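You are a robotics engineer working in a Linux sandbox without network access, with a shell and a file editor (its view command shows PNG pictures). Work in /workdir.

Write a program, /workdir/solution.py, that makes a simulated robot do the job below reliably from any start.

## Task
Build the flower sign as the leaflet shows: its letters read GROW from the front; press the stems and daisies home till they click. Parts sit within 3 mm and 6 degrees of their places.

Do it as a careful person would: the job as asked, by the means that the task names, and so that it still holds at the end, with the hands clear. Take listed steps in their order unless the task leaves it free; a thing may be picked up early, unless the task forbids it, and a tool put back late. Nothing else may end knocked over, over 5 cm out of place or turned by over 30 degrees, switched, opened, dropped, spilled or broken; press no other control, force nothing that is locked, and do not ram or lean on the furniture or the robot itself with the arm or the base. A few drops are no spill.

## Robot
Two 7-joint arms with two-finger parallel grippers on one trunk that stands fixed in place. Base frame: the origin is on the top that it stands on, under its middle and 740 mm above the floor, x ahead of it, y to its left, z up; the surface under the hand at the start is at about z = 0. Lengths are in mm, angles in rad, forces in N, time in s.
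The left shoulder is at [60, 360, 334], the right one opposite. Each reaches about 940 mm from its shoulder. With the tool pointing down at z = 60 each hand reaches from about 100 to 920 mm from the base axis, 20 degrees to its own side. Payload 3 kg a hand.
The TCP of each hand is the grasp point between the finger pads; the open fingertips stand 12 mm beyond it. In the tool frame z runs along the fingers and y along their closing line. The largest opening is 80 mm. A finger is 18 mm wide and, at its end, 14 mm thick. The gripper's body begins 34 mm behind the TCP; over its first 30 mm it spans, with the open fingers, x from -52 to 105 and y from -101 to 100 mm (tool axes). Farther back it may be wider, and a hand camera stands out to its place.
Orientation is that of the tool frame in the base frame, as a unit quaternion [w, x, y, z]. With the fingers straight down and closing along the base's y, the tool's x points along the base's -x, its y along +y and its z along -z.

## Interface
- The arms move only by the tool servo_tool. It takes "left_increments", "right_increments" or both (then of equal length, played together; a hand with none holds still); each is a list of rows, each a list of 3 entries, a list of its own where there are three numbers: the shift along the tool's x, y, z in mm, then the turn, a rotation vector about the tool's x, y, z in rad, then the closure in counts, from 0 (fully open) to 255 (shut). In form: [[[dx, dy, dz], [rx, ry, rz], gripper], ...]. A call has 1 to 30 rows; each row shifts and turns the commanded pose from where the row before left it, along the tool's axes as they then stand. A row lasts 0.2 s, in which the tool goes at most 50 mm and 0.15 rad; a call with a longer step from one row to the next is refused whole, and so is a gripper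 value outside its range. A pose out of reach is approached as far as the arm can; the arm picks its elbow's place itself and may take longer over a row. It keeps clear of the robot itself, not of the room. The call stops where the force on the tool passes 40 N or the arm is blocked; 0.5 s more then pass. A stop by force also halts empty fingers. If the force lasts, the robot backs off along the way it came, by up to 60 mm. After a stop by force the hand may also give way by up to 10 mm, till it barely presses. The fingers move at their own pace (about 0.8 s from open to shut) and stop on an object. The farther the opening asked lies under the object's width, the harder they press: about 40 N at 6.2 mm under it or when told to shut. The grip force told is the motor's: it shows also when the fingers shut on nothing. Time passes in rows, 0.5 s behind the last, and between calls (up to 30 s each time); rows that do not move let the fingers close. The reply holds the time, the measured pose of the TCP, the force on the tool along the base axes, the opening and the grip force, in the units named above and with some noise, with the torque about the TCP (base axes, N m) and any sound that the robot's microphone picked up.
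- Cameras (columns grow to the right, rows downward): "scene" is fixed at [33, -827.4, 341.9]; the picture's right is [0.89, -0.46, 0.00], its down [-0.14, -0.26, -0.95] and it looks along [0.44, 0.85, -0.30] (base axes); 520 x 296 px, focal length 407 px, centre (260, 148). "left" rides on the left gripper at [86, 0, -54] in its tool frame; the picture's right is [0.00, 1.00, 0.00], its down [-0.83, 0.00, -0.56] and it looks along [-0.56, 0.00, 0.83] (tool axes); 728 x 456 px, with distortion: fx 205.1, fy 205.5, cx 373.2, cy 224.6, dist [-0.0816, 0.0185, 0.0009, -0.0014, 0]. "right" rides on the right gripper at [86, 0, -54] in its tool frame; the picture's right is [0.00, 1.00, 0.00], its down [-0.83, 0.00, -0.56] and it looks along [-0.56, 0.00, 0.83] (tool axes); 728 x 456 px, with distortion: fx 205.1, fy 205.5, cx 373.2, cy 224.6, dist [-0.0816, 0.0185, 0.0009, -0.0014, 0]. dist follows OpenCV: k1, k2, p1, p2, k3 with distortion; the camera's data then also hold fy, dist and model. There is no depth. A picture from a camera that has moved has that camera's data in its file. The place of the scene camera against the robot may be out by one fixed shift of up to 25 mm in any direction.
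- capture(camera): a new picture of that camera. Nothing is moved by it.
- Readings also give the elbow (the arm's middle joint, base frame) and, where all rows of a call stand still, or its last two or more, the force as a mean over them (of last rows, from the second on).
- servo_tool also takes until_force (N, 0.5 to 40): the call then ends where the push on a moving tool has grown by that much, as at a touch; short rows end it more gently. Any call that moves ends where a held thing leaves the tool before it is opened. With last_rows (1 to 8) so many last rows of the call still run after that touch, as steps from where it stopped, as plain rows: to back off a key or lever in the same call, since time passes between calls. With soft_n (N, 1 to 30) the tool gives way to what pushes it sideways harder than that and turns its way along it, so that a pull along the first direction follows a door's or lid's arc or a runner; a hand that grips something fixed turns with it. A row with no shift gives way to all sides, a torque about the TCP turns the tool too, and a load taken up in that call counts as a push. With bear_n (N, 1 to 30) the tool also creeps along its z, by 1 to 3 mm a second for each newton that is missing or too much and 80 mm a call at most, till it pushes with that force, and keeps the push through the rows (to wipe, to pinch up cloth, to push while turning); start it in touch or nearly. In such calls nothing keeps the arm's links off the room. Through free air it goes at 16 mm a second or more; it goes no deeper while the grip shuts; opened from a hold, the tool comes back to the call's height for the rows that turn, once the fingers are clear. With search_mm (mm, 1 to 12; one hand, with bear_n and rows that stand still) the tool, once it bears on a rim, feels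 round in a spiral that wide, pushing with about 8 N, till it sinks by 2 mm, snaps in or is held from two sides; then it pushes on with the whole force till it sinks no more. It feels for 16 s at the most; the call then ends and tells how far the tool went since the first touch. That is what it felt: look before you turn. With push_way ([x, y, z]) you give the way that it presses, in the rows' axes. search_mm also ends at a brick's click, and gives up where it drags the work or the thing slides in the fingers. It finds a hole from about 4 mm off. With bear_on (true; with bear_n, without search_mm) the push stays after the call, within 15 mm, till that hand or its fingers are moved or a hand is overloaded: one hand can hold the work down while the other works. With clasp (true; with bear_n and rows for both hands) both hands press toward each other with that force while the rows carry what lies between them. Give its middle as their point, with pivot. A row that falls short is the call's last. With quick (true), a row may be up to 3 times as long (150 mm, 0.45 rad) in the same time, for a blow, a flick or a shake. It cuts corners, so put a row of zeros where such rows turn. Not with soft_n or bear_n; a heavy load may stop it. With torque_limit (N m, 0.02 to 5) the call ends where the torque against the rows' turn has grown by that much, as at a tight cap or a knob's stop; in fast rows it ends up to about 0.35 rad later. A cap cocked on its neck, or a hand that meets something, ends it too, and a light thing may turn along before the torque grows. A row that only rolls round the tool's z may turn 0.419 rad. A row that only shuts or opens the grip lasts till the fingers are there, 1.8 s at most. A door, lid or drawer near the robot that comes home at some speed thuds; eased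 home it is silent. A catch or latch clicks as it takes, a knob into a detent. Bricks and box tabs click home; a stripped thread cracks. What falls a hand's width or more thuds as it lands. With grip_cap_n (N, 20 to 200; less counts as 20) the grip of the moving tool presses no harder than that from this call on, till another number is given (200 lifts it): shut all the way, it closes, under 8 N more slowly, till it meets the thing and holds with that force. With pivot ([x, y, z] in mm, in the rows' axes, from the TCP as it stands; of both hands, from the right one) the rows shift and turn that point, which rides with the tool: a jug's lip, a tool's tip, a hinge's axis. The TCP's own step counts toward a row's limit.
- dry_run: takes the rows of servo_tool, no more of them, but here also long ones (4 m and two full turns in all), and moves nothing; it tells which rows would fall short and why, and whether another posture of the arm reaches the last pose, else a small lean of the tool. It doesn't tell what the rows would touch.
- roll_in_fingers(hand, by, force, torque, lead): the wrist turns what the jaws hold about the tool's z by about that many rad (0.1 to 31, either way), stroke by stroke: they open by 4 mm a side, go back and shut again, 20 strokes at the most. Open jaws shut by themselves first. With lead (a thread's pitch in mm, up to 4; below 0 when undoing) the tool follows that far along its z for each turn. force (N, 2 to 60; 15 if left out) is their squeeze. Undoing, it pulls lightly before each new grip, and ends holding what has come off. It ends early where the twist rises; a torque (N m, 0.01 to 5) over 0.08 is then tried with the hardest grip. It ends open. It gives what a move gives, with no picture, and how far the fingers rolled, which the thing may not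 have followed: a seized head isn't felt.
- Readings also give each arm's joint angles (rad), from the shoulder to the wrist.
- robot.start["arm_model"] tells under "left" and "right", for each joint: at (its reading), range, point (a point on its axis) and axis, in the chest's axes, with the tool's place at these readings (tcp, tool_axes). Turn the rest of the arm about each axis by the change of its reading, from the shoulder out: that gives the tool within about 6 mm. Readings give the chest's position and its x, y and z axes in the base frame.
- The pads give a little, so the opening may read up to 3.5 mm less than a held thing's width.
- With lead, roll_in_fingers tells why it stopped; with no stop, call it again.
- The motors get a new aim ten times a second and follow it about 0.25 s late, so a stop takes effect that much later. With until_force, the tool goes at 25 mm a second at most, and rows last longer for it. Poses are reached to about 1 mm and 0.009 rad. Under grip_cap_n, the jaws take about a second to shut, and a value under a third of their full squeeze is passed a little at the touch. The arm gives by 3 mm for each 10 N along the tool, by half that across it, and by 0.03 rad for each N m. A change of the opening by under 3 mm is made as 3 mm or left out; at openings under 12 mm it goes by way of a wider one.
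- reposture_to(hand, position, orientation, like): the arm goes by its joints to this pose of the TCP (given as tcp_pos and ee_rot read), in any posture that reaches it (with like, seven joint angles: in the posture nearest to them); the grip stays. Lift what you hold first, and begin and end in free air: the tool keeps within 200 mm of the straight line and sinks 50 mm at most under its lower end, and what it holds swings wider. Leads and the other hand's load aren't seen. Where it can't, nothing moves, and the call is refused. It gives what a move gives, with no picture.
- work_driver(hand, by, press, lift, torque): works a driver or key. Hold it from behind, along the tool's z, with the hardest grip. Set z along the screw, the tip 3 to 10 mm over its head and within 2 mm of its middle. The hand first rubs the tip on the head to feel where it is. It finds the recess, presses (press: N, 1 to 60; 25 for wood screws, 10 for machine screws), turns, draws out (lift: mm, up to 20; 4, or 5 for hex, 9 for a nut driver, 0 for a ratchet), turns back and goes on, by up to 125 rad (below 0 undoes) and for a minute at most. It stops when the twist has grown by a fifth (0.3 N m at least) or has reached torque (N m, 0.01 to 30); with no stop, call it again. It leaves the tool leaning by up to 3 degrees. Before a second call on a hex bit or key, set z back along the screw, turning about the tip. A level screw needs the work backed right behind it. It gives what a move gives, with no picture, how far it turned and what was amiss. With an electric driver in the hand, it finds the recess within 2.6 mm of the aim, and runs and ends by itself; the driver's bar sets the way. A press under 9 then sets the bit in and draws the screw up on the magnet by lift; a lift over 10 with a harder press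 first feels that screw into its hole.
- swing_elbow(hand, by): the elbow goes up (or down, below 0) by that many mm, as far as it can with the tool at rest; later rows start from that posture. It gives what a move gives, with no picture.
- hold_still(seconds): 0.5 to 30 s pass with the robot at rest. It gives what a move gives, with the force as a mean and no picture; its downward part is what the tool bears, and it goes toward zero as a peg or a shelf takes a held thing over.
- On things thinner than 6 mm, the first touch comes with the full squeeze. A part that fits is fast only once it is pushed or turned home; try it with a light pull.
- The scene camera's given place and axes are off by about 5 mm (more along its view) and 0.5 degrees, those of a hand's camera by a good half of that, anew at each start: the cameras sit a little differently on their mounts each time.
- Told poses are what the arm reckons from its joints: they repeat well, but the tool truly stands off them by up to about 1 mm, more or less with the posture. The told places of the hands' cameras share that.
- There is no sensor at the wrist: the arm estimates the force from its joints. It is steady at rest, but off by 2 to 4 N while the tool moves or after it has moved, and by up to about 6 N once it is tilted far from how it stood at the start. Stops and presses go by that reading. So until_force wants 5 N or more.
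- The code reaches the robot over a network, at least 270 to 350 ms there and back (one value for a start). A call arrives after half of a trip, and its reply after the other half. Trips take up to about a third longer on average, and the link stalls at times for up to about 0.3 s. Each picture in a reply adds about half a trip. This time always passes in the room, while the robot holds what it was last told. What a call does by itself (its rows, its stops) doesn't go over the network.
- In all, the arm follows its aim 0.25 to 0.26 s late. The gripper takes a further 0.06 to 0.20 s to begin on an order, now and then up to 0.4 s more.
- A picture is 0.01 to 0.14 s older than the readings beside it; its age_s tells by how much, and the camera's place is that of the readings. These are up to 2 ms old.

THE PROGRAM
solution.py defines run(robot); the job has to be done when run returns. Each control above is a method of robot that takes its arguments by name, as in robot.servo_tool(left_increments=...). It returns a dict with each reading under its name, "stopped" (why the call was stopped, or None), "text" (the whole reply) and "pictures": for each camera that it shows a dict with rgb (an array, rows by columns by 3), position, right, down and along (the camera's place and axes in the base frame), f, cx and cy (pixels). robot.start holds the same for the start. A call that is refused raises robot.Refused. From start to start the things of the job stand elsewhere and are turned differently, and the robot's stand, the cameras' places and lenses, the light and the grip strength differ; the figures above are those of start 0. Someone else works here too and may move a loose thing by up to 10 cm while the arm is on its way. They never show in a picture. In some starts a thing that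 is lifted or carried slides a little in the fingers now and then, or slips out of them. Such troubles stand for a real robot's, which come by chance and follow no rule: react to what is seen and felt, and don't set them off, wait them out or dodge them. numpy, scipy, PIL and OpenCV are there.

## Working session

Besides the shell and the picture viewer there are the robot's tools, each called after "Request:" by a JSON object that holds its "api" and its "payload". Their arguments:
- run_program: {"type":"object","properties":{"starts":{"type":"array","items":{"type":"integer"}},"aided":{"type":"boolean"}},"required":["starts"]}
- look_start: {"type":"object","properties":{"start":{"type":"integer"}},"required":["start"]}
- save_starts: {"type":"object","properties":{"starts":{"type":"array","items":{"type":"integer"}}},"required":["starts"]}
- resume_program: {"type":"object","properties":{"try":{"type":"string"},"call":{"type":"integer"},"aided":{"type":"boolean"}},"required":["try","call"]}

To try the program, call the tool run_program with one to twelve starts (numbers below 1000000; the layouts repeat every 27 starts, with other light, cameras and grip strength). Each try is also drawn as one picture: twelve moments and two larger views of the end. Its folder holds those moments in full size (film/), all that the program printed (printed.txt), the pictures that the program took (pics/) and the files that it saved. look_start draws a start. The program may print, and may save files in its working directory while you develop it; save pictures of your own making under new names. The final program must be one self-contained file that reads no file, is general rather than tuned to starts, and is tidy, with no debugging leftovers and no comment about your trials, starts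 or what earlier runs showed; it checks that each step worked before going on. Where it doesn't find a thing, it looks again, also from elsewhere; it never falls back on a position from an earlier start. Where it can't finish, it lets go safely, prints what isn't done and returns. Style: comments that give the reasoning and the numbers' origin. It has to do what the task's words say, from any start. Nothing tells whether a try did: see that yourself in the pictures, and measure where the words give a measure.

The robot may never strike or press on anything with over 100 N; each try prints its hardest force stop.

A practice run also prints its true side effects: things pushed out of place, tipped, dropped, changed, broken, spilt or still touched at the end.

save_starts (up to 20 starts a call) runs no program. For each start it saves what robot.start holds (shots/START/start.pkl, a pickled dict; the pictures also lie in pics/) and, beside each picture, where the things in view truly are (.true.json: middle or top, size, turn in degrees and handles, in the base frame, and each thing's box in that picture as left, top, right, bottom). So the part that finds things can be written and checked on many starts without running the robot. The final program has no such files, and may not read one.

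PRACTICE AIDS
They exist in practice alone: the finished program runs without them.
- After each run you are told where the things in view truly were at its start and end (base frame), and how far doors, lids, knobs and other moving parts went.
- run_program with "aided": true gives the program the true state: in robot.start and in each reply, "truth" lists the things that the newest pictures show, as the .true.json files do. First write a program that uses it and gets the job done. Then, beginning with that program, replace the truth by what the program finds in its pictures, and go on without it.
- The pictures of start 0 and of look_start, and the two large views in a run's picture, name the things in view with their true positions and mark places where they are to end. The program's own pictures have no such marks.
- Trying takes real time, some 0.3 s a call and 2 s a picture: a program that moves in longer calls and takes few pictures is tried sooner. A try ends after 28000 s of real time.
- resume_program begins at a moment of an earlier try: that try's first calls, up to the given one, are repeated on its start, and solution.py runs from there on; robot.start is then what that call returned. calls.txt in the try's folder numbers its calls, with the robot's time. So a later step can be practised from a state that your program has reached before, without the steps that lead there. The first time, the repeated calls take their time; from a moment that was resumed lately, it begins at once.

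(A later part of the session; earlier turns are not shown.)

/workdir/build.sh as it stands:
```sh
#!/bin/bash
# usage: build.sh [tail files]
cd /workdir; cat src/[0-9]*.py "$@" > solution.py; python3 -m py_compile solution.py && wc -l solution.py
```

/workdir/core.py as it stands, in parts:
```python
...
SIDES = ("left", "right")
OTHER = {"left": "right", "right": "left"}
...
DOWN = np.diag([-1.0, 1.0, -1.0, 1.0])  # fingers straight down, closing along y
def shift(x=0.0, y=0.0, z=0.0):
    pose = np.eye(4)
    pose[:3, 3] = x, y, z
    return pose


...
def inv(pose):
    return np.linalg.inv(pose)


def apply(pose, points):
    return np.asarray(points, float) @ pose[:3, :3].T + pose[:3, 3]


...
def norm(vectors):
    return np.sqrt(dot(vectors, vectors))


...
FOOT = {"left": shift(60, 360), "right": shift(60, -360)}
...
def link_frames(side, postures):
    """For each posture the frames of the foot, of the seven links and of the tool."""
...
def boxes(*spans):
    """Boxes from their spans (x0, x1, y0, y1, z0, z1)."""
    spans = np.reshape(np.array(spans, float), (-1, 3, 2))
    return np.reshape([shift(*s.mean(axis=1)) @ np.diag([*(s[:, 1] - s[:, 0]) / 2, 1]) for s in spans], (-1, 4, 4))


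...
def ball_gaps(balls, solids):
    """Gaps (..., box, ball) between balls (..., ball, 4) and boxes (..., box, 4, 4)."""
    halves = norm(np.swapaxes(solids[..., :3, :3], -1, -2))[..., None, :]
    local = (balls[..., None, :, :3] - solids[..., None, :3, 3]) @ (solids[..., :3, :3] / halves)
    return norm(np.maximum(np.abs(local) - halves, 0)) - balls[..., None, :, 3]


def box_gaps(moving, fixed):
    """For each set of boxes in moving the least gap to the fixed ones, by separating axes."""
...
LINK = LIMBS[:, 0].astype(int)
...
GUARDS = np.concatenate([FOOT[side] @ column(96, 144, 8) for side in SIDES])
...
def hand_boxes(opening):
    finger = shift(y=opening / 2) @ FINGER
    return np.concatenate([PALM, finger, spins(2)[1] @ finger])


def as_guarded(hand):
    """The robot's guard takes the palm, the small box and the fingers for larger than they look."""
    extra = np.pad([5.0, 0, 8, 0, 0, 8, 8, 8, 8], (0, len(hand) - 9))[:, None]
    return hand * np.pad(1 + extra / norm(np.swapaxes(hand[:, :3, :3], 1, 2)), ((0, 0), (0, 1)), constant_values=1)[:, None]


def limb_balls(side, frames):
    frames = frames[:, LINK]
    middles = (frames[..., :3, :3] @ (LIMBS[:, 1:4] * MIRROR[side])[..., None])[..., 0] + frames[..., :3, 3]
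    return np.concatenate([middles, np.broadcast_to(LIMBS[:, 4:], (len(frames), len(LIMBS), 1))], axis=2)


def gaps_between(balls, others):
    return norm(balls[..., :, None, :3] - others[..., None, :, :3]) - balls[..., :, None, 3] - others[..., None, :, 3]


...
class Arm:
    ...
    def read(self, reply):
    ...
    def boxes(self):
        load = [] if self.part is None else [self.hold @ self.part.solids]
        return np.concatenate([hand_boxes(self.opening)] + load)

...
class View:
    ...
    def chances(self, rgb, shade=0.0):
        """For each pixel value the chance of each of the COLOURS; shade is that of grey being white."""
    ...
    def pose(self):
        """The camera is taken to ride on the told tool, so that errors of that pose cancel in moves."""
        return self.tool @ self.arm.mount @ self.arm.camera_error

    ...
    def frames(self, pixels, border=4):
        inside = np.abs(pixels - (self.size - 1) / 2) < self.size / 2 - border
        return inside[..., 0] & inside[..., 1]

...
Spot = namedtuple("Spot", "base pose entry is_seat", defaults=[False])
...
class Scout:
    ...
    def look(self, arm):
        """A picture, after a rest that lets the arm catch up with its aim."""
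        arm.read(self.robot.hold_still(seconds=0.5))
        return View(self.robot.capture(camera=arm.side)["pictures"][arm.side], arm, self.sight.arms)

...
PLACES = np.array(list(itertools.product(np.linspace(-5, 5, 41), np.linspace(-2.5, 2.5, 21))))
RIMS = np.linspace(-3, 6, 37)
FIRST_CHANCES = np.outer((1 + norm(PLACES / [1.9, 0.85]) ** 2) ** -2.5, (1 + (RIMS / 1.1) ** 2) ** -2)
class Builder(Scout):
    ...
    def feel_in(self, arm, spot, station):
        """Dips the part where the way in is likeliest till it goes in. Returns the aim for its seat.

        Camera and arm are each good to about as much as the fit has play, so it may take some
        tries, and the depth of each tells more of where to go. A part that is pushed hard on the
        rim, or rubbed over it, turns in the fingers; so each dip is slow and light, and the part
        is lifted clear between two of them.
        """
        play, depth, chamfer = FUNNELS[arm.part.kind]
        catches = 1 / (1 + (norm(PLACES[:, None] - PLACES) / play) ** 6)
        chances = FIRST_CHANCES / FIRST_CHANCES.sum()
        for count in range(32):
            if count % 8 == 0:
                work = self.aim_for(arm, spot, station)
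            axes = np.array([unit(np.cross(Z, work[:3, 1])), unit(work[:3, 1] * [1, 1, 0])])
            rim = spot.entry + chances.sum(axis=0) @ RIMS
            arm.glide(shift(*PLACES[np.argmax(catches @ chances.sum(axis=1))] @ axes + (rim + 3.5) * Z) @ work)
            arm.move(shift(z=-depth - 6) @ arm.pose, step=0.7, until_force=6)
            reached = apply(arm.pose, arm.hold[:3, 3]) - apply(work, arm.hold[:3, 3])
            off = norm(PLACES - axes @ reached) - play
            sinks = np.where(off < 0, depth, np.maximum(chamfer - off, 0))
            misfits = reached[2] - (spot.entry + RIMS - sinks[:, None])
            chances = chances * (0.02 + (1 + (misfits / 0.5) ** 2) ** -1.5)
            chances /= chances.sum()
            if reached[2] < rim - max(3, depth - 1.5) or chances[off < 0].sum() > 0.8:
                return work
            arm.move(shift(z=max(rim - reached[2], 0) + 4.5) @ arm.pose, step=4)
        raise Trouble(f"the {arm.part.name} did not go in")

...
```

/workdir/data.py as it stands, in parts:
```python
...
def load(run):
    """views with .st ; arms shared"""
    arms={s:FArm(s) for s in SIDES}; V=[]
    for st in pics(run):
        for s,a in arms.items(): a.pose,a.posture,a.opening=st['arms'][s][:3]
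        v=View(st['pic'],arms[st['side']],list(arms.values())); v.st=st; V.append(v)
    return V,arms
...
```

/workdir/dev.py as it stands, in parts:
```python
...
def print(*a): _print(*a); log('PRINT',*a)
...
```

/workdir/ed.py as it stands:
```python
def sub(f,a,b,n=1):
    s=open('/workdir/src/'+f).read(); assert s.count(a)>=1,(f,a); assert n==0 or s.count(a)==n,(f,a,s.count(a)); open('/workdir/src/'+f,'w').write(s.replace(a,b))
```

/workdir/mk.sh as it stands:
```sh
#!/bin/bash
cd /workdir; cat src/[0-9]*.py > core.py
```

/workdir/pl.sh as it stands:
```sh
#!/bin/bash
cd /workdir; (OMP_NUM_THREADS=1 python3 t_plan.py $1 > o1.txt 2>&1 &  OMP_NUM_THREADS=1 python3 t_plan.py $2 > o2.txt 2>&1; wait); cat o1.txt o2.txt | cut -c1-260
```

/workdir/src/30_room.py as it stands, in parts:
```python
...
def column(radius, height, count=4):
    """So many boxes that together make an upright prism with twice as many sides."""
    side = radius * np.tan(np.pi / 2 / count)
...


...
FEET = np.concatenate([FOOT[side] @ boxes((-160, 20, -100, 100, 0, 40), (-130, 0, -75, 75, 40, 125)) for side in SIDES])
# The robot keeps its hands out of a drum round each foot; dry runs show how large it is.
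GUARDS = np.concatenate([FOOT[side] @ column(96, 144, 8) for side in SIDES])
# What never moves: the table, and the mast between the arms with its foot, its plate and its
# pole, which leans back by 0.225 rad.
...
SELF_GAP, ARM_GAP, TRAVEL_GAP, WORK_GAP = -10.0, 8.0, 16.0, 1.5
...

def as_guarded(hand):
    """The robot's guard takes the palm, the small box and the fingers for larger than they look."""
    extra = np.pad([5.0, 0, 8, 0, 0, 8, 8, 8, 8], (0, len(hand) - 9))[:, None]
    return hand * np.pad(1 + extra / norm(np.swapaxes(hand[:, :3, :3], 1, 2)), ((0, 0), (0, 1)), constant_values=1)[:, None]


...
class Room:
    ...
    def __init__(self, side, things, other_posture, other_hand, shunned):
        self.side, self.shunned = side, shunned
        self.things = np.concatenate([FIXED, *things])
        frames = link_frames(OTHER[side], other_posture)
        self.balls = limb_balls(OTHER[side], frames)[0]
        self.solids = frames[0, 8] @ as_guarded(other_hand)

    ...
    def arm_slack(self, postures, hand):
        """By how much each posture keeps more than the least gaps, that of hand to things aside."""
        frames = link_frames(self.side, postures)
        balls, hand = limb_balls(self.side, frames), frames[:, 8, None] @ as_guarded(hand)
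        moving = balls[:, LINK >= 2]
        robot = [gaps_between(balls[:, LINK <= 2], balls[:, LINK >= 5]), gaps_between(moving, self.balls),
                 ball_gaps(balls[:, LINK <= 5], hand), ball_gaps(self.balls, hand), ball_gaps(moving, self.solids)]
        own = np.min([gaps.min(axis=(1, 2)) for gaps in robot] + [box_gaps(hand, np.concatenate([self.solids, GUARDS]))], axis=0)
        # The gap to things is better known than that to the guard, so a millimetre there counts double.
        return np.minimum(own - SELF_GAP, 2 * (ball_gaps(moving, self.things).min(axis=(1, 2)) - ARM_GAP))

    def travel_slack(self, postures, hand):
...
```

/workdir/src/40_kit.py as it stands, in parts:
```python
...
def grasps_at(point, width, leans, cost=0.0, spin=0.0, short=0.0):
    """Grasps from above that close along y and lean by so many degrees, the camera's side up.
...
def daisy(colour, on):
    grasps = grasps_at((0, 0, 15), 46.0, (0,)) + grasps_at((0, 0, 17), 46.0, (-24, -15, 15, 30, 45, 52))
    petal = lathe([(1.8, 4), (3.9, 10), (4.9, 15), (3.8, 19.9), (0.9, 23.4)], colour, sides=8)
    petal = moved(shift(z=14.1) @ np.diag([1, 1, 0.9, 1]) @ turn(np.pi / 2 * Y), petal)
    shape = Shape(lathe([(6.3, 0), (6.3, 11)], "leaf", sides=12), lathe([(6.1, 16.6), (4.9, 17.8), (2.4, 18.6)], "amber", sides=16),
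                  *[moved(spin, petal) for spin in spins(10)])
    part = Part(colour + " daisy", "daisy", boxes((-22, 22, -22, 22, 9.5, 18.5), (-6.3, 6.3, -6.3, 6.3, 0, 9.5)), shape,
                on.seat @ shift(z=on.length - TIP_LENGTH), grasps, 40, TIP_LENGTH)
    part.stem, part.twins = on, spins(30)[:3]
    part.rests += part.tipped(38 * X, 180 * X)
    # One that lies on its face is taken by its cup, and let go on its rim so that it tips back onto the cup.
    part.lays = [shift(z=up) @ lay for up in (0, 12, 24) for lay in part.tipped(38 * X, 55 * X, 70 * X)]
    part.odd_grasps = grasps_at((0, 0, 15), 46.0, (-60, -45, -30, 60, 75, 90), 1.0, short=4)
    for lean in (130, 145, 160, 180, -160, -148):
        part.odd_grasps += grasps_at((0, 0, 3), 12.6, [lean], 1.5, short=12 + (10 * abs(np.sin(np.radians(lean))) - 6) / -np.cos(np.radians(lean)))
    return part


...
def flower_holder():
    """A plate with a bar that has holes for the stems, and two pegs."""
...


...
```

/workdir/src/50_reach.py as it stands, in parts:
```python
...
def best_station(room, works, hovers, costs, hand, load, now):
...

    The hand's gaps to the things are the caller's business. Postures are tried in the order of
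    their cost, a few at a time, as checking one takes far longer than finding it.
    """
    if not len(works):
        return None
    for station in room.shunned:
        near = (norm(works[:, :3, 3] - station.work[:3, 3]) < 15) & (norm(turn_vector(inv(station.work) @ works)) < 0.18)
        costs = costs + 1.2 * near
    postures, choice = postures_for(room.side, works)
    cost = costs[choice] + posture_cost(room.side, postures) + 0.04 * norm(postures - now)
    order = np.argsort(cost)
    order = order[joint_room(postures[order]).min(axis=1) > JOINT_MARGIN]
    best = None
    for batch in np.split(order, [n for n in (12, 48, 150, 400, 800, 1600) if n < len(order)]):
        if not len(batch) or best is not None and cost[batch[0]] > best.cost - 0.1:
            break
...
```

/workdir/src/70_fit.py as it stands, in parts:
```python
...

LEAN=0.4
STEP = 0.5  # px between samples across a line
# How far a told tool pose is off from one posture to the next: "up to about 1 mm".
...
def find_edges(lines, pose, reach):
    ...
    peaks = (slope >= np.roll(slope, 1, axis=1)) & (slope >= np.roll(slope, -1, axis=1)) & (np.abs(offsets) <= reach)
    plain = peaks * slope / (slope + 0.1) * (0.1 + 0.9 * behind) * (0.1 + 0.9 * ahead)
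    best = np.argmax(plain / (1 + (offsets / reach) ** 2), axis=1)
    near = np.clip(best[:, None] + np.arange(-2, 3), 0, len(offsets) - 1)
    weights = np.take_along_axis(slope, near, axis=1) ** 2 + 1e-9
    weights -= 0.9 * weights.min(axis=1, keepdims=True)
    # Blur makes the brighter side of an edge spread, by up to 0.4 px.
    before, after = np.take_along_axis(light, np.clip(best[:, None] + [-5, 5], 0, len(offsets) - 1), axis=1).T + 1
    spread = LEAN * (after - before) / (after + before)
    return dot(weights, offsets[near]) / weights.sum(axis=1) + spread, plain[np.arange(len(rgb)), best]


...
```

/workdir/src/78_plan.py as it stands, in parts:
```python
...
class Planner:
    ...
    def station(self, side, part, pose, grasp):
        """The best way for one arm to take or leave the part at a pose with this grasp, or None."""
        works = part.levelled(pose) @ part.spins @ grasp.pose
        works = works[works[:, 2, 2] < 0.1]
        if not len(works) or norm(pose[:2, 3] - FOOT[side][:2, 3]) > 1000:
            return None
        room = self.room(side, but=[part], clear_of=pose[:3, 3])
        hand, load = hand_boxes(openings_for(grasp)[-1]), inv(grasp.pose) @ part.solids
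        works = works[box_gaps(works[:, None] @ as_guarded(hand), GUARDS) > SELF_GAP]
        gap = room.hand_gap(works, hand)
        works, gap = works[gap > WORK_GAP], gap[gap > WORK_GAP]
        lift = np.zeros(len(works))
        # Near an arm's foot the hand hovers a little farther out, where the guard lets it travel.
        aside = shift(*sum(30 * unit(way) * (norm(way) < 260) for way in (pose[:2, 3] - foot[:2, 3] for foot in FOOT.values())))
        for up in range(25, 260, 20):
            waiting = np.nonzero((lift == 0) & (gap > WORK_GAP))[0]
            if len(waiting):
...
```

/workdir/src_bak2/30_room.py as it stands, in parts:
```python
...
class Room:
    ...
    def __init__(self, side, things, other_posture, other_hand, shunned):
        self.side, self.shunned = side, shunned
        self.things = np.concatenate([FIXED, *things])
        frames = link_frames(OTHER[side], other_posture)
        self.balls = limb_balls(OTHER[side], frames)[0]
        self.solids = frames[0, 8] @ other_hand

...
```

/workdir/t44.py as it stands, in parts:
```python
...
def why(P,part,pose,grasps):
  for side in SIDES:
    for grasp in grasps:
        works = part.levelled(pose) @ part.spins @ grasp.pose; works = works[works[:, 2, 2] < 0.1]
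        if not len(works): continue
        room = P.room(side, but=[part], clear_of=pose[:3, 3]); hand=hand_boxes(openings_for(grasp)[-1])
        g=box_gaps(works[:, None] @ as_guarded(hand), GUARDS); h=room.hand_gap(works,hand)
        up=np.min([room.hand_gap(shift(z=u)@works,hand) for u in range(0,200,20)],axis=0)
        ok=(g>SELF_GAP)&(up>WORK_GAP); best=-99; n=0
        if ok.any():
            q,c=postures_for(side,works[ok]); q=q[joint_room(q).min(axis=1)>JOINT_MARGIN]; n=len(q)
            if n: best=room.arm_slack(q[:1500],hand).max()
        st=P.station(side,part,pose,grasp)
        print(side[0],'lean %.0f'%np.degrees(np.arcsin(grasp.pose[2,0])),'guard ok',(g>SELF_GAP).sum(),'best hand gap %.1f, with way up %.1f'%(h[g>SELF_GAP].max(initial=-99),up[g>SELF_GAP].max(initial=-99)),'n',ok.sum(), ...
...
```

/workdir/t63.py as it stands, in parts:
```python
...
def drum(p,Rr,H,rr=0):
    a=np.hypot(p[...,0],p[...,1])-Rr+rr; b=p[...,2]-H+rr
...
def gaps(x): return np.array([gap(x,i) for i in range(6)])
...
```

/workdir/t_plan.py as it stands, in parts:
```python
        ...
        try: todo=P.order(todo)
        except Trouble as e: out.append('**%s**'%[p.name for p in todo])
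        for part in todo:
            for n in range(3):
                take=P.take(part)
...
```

```bash
cd /workdir; cat > t66.py <<'E'
from core import *
import pickle,collections
np.set_printoptions(precision=1,suppress=True,linewidth=200)
CORES=boxes((-11.5,11.5,-93,93,-61,-47),(-11,11,-81,81,-111,-70),(-52,-28,-16,16,-78,-45),(92.5,98.5,-4.5,4.5,-77.5,-66),(30,75,-15,15,-100,-72))
M=np.array([16,23,8,19.5,0,7,7,7,7])
GRID=np.array(list(itertools.product((-1,1),np.linspace(-1,1,13),(-1,0,1),[1]))).T
def drum_gaps(h,H=146):
    x,y,z=np.moveaxis(h[...,:3,:]@GRID,-2,0); out,up=np.hypot(x-60,np.abs(y)-360)-96,z-H
    return np.where((out>0)&(up>0),np.hypot(out,up),np.maximum(out,up)).min(axis=-1)-M
for f in ('guard.pkl','guard2.pkl'):
 for mode in ('old','new'):
  S=collections.defaultdict(list)
  for e in pickle.load(open(f,'rb')):
    if e.get('why')=='free': continue
    side=e.get('side','left'); fr=link_frames(side,e['q']); B=limb_balls(side,fr)[0]; O=limb_balls(OTHER[side],link_frames(OTHER[side],e['oq']))[0]
    T=e.get('pose',fr[0,8]); hb=hand_boxes(e['op'])
    if mode=='old': H=T@as_guarded(hb); m=0*M; g=np.array([box_gaps(H[None,k:k+1],GUARDS)[0] for k in range(9)])
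    else: H=T@np.concatenate([CORES,hb[5:]]); m=M; g=drum_gaps(H)
    c={'drum%d'%[0,1,2,3,4,5,6,5,6][g.argmin()]:g.min(),'self':gaps_between(B[LINK<=2],B[LINK>=5]).min(),'selfhand':(ball_gaps(B[(LINK<=5)&(LINK>0)],H)-m[:,None]).min(),
       'other':gaps_between(O,B[LINK>=2]).min(),'otherhand':(ball_gaps(O[LINK>0],H)-m[:,None]).min(),'limbdrum':ball_gaps(B[LINK>=5],GUARDS).min()}
    k=min(c,key=c.get); S[k].append(c[k])
  print(f,mode)
  for k in sorted(S): print('  ',k,len(S[k]),np.percentile(S[k],[0,10,25,50,75,90,100]))
E
OMP_NUM_THREADS=1 timeout 200 python3 t66.py
```

```text
guard.pkl old
   drum0 174 [-14.9  -7.6  -4.4   1.9  40.   40.   40. ]
   drum1 31 [-11.5 -10.1  -6.8  -2.5  -1.6   0.8   9.1]
   drum2 24 [-5.7 -3.9 -3.4 -2.  -0.9 -0.4  3.2]
   drum3 38 [-9.8 -5.7 -4.  -0.8  2.2  4.9 10. ]
   drum5 26 [-7.7 -7.  -5.7 -4.7 -2.9  0.4 30.9]
   other 68 [-49.1 -15.5 -10.5  -3.    1.7   3.    6.2]
   otherhand 96 [-19.4 -11.   -7.5  -1.8   2.2   7.1   9.7]
   self 17 [-27.3 -17.7 -13.9   1.1  17.5  28.9  32.6]
   selfhand 17 [-12.7  -5.9   2.1   9.5  25.1  27.6  29.4]
guard.pkl new
   drum0 99 [-12.1  -3.1  -1.1   0.    1.2   1.9  11.8]
   drum1 29 [-11.4  -7.3  -3.    1.5   2.7   3.4   7.7]
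   drum2 20 [-0.3  0.2  1.   1.3  2.   2.5  3.5]
   drum3 39 [-4.9 -2.6 -1.6  0.7  2.1  2.8  6.7]
   drum5 23 [-1.6 -0.9 -0.1  1.3  2.1  2.9  9.3]
   other 73 [-49.1 -15.1  -9.6  -2.5   1.6   3.    6.2]
   otherhand 97 [-19.3  -9.2  -5.6  -1.5   2.3   5.4   9.7]
   self 20 [-27.3 -16.8  -8.7   2.7  19.9  30.1  43.1]
   selfhand 91 [-7.6 15.4 20.8 31.4 51.9 55.1 55.2]
guard2.pkl old
   drum0 400 [-13.8  -9.5  -7.7  -4.3   0.3   2.2   9.4]
   drum1 164 [-14.7 -10.2  -6.8  -2.5   1.9   6.7  13.9]
   drum2 127 [-7.2 -4.9 -4.2 -3.  -1.4  0.6  8.9]
   drum3 183 [-8.8 -6.7 -4.9 -2.5 -0.1  2.3 13. ]
   drum5 178 [-33.2 -17.1  -7.7  -5.4  -3.9  -2.7   1.6]
   limbdrum 37 [-41.1 -23.7 -16.6  -8.4  -0.3   5.7  13.4]
   other 45 [-39.6 -28.9 -15.4  -9.3  -3.8   0.5  14.1]
   otherhand 2 [-7.8 -7.3 -6.5 -5.3 -4.1 -3.4 -2.9]
guard2.pkl new
   drum0 393 [-4.5 -1.6 -0.4  0.5  1.6  2.8 17.4]
   drum1 170 [-13.1  -7.9  -4.7  -0.4   4.5   7.6  12. ]
   drum2 114 [-1.4 -0.4 -0.   0.7  1.3  1.8  6. ]
   drum3 193 [-5.2 -2.8 -1.4 -0.1  1.3  2.8  9.7]
   drum5 172 [-35.1 -11.7  -1.9   0.3   1.7   2.3   6.4]
   limbdrum 45 [-41.1 -22.8 -14.8  -5.7   1.9   7.3  13.4]
   other 46 [-39.6 -28.8 -15.   -8.9  -3.6   0.4   8.2]
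   otherhand 3 [-4.7 -3.6 -1.9  0.9  1.5  1.8  2. ]
```

```bash
cd /workdir; grep -n "GUARDS\|as_guarded" src/*.py dev.py; python3 - <<'E'
from ed import sub
sub('30_room.py','''# The robot keeps its hands out of a drum round each foot; dry runs show how large it is.
GUARDS = np.concatenate([FOOT[side] @ column(96, 144, 8) for side in SIDES])
''','''# The robot guards itself by shapes of its own, which dry runs show: a drum round each foot, and
# for a hand these boxes and those of the fingers, each swollen by so many mm.
DRUM_RADIUS, DRUM_HEIGHT = 96.5, 146.0
CORES = boxes((-11.5, 11.5, -93, 93, -61, -47), (-11, 11, -81, 81, -111, -70), (-52, -28, -16, 16, -78, -45),
              (92.5, 98.5, -4.5, 4.5, -77.5, -66), (30, 75, -15, 15, -100, -72))
SWELL = np.array([16, 23, 8, 19.5, 0, 7, 7, 7, 7])
BOX_GRID = np.array(list(itertools.product((-1, 1), np.linspace(-1, 1, 13), (-1, 0, 1), [1]))).T
''')
sub('30_room.py','''def as_guarded(hand):
    """The robot's guard takes the palm, the small box and the fingers for larger than they look."""
    extra = np.pad([5.0, 0, 8, 0, 0, 8, 8, 8, 8], (0, len(hand) - 9))[:, None]
    return hand * np.pad(1 + extra / norm(np.swapaxes(hand[:, :3, :3], 1, 2)), ((0, 0), (0, 1)), constant_values=1)[:, None]
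''','''def as_guarded(tools, hand):
    """The guard's boxes for a hand and its load at each tool pose, and by how much they are swollen."""
    return tools[:, None] @ np.concatenate([CORES, hand[len(CORES):]]), np.pad(SWELL, (0, len(hand) - len(SWELL)))[:, None]


def drum_gaps(x, y, z):
    """From points to the nearer drum."""
    out, up = np.hypot(x - FOOT["left"][0, 3], np.abs(y) - FOOT["left"][1, 3]) - DRUM_RADIUS, z - DRUM_HEIGHT
    return np.where(np.minimum(out, up) > 0, np.hypot(out, up), np.maximum(out, up))


def drum_slack(tools, hand):
    """The hand's gap to the drums is known to 1.5 mm, so it is used up farther than the other gaps."""
    cores, swell = as_guarded(tools, hand)
    gap = np.min(drum_gaps(*np.moveaxis(cores[..., :3, :] @ BOX_GRID, -2, 0)) - swell, axis=(1, 2))
    return np.minimum(3 * gap + 3, gap + 6)
''')
sub('30_room.py',"self.solids = frames[0, 8] @ as_guarded(other_hand)","self.solids = frames[0, 8] @ other_hand")
sub('30_room.py','''        balls, hand = limb_balls(self.side, frames), frames[:, 8, None] @ as_guarded(hand)
        moving = balls[:, LINK >= 2]
        robot = [gaps_between(balls[:, LINK <= 2], balls[:, LINK >= 5]), gaps_between(moving, self.balls),
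                 ball_gaps(balls[:, LINK <= 5], hand), ball_gaps(self.balls, hand), ball_gaps(moving, self.solids)]
        own = np.min([gaps.min(axis=(1, 2)) for gaps in robot] + [box_gaps(hand, np.concatenate([self.solids, GUARDS]))], axis=0)
        # The gap to things is better known than that to the guard, so a millimetre there counts double.
        return np.minimum(own - SELF_GAP, 2 * (ball_gaps(moving, self.things).min(axis=(1, 2)) - ARM_GAP))
''','''        tools, balls = frames[:, 8], limb_balls(self.side, frames)
        moving, wrist, (cores, swell) = balls[:, LINK >= 2], balls[:, LINK >= 5], as_guarded(tools, hand)
        own = [gaps_between(balls[:, LINK <= 2], wrist), drum_gaps(*np.moveaxis(wrist[..., :3], 2, 0)) - wrist[..., 3] + 5,
               ball_gaps(balls[:, LINK <= 5], cores) - swell, ball_gaps(self.balls, cores) - swell,
               gaps_between(moving, self.balls), ball_gaps(moving, self.solids) - 5, box_gaps(tools[:, None] @ hand, self.solids) - 8]
        # The gap to things is better known than that to the guard, so a millimetre there counts double.
        slacks = [gaps - SELF_GAP for gaps in own] + [drum_slack(tools, hand), 2 * (ball_gaps(moving, self.things) - ARM_GAP)]
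        return np.min([slack.reshape(len(tools), -1).min(axis=1) for slack in slacks], axis=0)
''')
sub('78_plan.py',"works = works[box_gaps(works[:, None] @ as_guarded(hand), GUARDS) > SELF_GAP]","works = works[drum_slack(works, hand) > 0]")
sub('40_kit.py','''grasps_at((0, 0, 17), 46.0, (-24, -15, 15, 30, 45, 52))
''','''grasps_at((0, 0, 17), 46.0, (-24, -15, 15, 30, 45, 52))
    grasps += grasps_at((0, 0, 17), 46.0, (-30, 53), 0.4, short=4)  # with the pads' ends, for right beside an arm's foot
''')
sub('50_reach.py',"costs = costs + 1.2 * near","costs = costs + 2.0 * near")
E
cat >> truthkit.py <<'E'
    for d in kit.daisies:
        if d.pose is not None and kit.flower_holder.pose is not None and np.all(np.abs(apply(inv(kit.flower_holder.pose),d.pose[:3,3]))[:2]<[70,50]): d.pose[2,3]=8
E
time ./pl.sh 7,22,14,9 15,17,23,13
```

```text
src/30_room.py:64:GUARDS = np.concatenate([FOOT[side] @ column(96, 144, 8) for side in SIDES])
src/30_room.py:82:def as_guarded(hand):
src/30_room.py:106:        self.solids = frames[0, 8] @ as_guarded(other_hand)
src/30_room.py:115:        balls, hand = limb_balls(self.side, frames), frames[:, 8, None] @ as_guarded(hand)
src/30_room.py:119:        own = np.min([gaps.min(axis=(1, 2)) for gaps in robot] + [box_gaps(hand, np.concatenate([self.solids, GUARDS]))], axis=0)
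src/78_plan.py:84:        works = works[box_gaps(works[:, None] @ as_guarded(hand), GUARDS) > SELF_GAP]
7 W l30@ 2.4 | O l45 1.7 | R l75@ 3.8 | G l0 1.8 | s l15 1.0 | l l0 0.3 | ps l45 2.8 | pl l45 1.9 | p r0 1.0 | w l-30 6.2 42s 
22 G l0 0.9 | R l-12 1.1 | O r24 1.4 | W r0 0.7 | l r30 1.2 | s r0 0.6 | pl r45 1.8 | ps r45 1.5 | w l-15 1.9 | p r0 0.9 13s 
14 W r0@ 1.5 | O r0 0.7 | R r0 0.4 | G r0 0.5 | s r0 0.4 | l r0 0.3 | ps r38 8.9 | pl r45 2.4 | p r0 0.9 | w r0 0.9 22s 
9 G r0 3.1 RELAYp | G rw0 2.1 | R r45@ 2.6 | O r-12 1.3 | W l24 1.3 | l r15 0.8 | s r0 0.4 | pl l60 3.2 | ps l45 1.6 | w r0 1.1 | p r0 0.8 15s 
Traceback (most recent call last):
  File "/workdir/t_plan.py", line 23, in <module>
    take=P.take(part)
  File "<string>", line 1747, in take
  File "<string>", line 1671, in options
TypeError: 'NoneType' object is not subscriptable
real	1m32.509s
user	1m55.547s
sys	0m1.710s
```

```bash
cd /workdir; python3 - <<'E'
s=open('t_plan.py').read()
s=s.replace("except Trouble as e: out.append('**%s**'%[p.name for p in todo])","except Trouble as e:\n            out.append('**%s**'%[p.name for p in todo])\n            for p in todo: p.pose=p.last_pose")
open('t_plan.py','w').write(s)
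s=open('t44.py').read()
s=s.replace("g=box_gaps(works[:, None] @ as_guarded(hand), GUARDS)","g=drum_slack(works,hand)+SELF_GAP")
open('t44.py','w').write(s)
E
time ./pl.sh 15,17 23,13; python3 -c "
import pickle
L=pickle.load(open('layouts.pkl','rb'))
for k in (15,14):
  for t in L[k]: print(k,t['name'],t['centre'],t['yaw'],t['tilt'])
"
```

```text
15 G l0 2.9 | R l45 3.3 | O l24 1.6 | W l24 1.0 | l r-15 1.3 | s r0 0.1 | pl l45 2.3 | ps l52 9.4 | **['white daisy', 'purple daisy']** | **white daisy** | p r0 0.8 24s 
17 W r-15@ 2.0 | O rw-15 4.0 RELAYp | O l0 0.3 | G r0 0.4 | R r0 1.3 | s l0 0.6 | l r0 0.2 | pl l0 3.1 RELAY | pl l45 2.1 | ps l0 3.3 RELAY | ps l45 2.3 | p l0 0.9 | w r-24 1.7 33s 
23 G r0 0.5 | W l0 1.1 | R r0 0.8 | O r12 1.0 | l r30 1.4 | s l0 0.4 | pl l0 4.0 RELAY | pl r45 3.0 | ps l38 2.9 | w r0 1.1 | p l-15 1.9 25s 
13 G l0 0.6 | R l0 0.7 | O l0 0.7 | W l0 0.2 | l l0 0.7 | s l0 0.2 | pl l45 2.0 | ps l52 2.2 | w l0 1.3 | p r0 0.9 11s 
15 sign plinth [275.0, 258.0, 14.0] -92.0 0
15 gee letter [288.0, 611.0, 53.0] 115.0 2
15 ar letter [223.0, 583.0, 53.0] -65.0 0
15 oh letter [184.0, 669.0, 53.0] -65.0 2
15 double-u letter [249.0, 695.0, 53.0] -65.0 0
15 little pot [155.0, 265.0, 14.0] 124.0 0
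15 long stem [377.0, -139.0, 75.0] -117.0 0
15 daisy head [305.0, -136.0, 18.0] 94.0 56
15 short stem [413.0, -68.0, 57.0] -117.0 0
15 daisy head [472.0, -32.0, 9.0] -154.0 0
15 letter holder [235.0, 641.0, 11.0] -65.0 0
15 little pot [48.0, 154.0, 14.0] 48.0 0
15 leaflet [476.0, 320.0, 133.0] -95.0 0
15 flower holder [359.0, -85.0, 14.0] -117.0 0
14 sign plinth [214.0, 137.0, 14.0] -179.0 0
14 gee letter [392.0, 288.0, 53.0] 91.0 2
14 ar letter [322.0, 288.0, 53.0] -89.0 0
14 oh letter [320.0, 382.0, 53.0] -89.0 2
14 double-u letter [390.0, 381.0, 53.0] -89.0 0
14 little pot [261.0, -290.0, 14.0] -24.0 0
14 little pot [277.0, -435.0, 14.0] 109.0 0
14 long stem [432.0, -421.0, 75.0] -102.0 0
14 short stem [448.0, -343.0, 57.0] -102.0 0
14 daisy head [377.0, -237.0, 9.0] 37.0 0
14 daisy head [230.0, 4.0, 9.0] -98.0 0
14 letter holder [356.0, 336.0, 11.0] -89.0 0
14 masking tape [600.0, 540.0, 13.0] -90.0 0
14 leaflet [561.0, -18.0, 133.0] -91.0 0
14 flower holder [401.0, -374.0, 14.0] -102.0 0
real	0m57.027s
user	1m31.492s
sys	0m1.365s
```

```bash
cd /workdir; python3 - <<'E'
from ed import sub
sub('85_build.py','''        chances = FIRST_CHANCES / FIRST_CHANCES.sum()
''','''        chances, untried = FIRST_CHANCES / FIRST_CHANCES.sum(), np.ones(len(PLACES))
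''')
sub('85_build.py','''            rim = spot.entry + chances.sum(axis=0) @ RIMS
            arm.glide(shift(*PLACES[np.argmax(catches @ chances.sum(axis=1))] @ axes + (rim + 3.5) * Z) @ work)
''','''            rim, by_place = spot.entry + chances.sum(axis=0) @ RIMS, chances.sum(axis=1)
            # A dip that left it in doubt is not repeated till dips beside it have shown where the rim is.
            best = np.argmax(catches @ (by_place if np.max(catches @ by_place) > 0.7 else by_place * untried))
            arm.glide(shift(*PLACES[best] @ axes + (rim + 3.5) * Z) @ work)
''')
sub('85_build.py','''            chances /= chances.sum()
            if reached[2] < rim - max(3, depth - 1.5) or chances[off < 0].sum() > 0.8:
''','''            chances, untried = chances / chances.sum(), untried * np.where(off < 0, 0.1, 1)
            if reached[2] < rim - max(3, depth - 1.5) or chances[off < 0].sum() > 0.7:
''')
E
./mk.sh; cat > t67.py <<'E'
from core import *
import sys
np.set_printoptions(precision=1,suppress=True,linewidth=200)
rng=np.random.default_rng(1)
class P: pass
class A:
    def __init__(s,kind,off,rimerr,world): s.part=P(); s.part.kind=s.part.name=kind; s.hold=np.eye(4); s.pose=shift(z=30)@DOWN; s.off=off; s.re=rimerr; s.w=world; s.n=0
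    def glide(s,p): s.pose=shift(*rng.normal(size=2)*0.35)@p
    def move(s,p,step,until_force=None):
        s.pose=p.copy()
        if until_force:
            s.n+=1; play,depth,ch=s.w; o=norm(p[:2,3]+rng.normal(size=2)*0.15-s.off)-play; s.inside=o<0
            s.pose[2,3]=max(p[2,3],10+s.re-(depth if o<0 else max(ch-o,0))+rng.normal()*0.2)
b=Builder.__new__(Builder); b.aim_for=lambda *a:DOWN.copy()
for kind,sd,worlds in (('letter',(1.0,.4),[(.6,11,1.8),(.9,11,1.5),(.4,11,2)]),('stem',(1.5,.5),[(.55,15,.5),(.4,15,.3),(.8,15,.7)]),('pot',(.8,.7),[(1.2,100,0),(1,100,0)]),('daisy',(.9,.7),[(1.6,1.7,0),(1.3,1.4,0),(1.8,2,0)])):
  for w in worlds:
    N=[];bad=0;fail=0
    for t in range(150):
        a=A(kind,rng.normal(size=2)*sd,rng.normal()*0.7,w)
        try: b.feel_in(a,Spot(None,None,10),None); bad+=not a.inside; N.append(a.n)
        except Trouble: fail+=1
    print(kind,w,'dips',np.percentile(N,[50,75,90,100]),'mean %.1f'%np.mean(N),'wrong',bad,'fail',fail)
E
OMP_NUM_THREADS=1 timeout 500 python3 t67.py
```

```text
letter (0.6, 11, 1.8) dips [ 3.  4.  6. 13.] mean 3.0 wrong 0 fail 0
letter (0.9, 11, 1.5) dips [ 2.  3.  4. 11.] mean 2.1 wrong 0 fail 0
letter (0.4, 11, 2) dips [ 4.5  8.2 16.  26. ] mean 6.6 wrong 1 fail 2
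stem (0.55, 15, 0.5) dips [ 5.  10.  15.5 29. ] mean 6.9 wrong 0 fail 4
stem (0.4, 15, 0.3) dips [ 6. 12. 19. 31.] mean 8.7 wrong 0 fail 43
stem (0.8, 15, 0.7) dips [ 3.  4.  8. 26.] mean 3.7 wrong 0 fail 1
pot (1.2, 100, 0) dips [ 1.  2.  5. 26.] mean 2.3 wrong 0 fail 0
pot (1, 100, 0) dips [ 1.  4. 11. 31.] mean 4.1 wrong 0 fail 3
daisy (1.6, 1.7, 0) dips [ 1.  2.  4. 10.] mean 1.9 wrong 3 fail 0
daisy (1.3, 1.4, 0) dips [ 1.  4.  7. 22.] mean 3.1 wrong 5 fail 1
daisy (1.8, 2, 0) dips [1. 1. 2. 7.] mean 1.3 wrong 4 fail 0
```

```bash
cd /workdir; python3 - <<'E'
from ed import sub
sub('70_fit.py','LEAN=0.4\n','')
sub('70_fit.py','spread = LEAN * (after','spread = 0.4 * (after')
E
./mk.sh; ./build.sh dev.py; cp -r src src_bak4
```

```text
2271 solution.py
```

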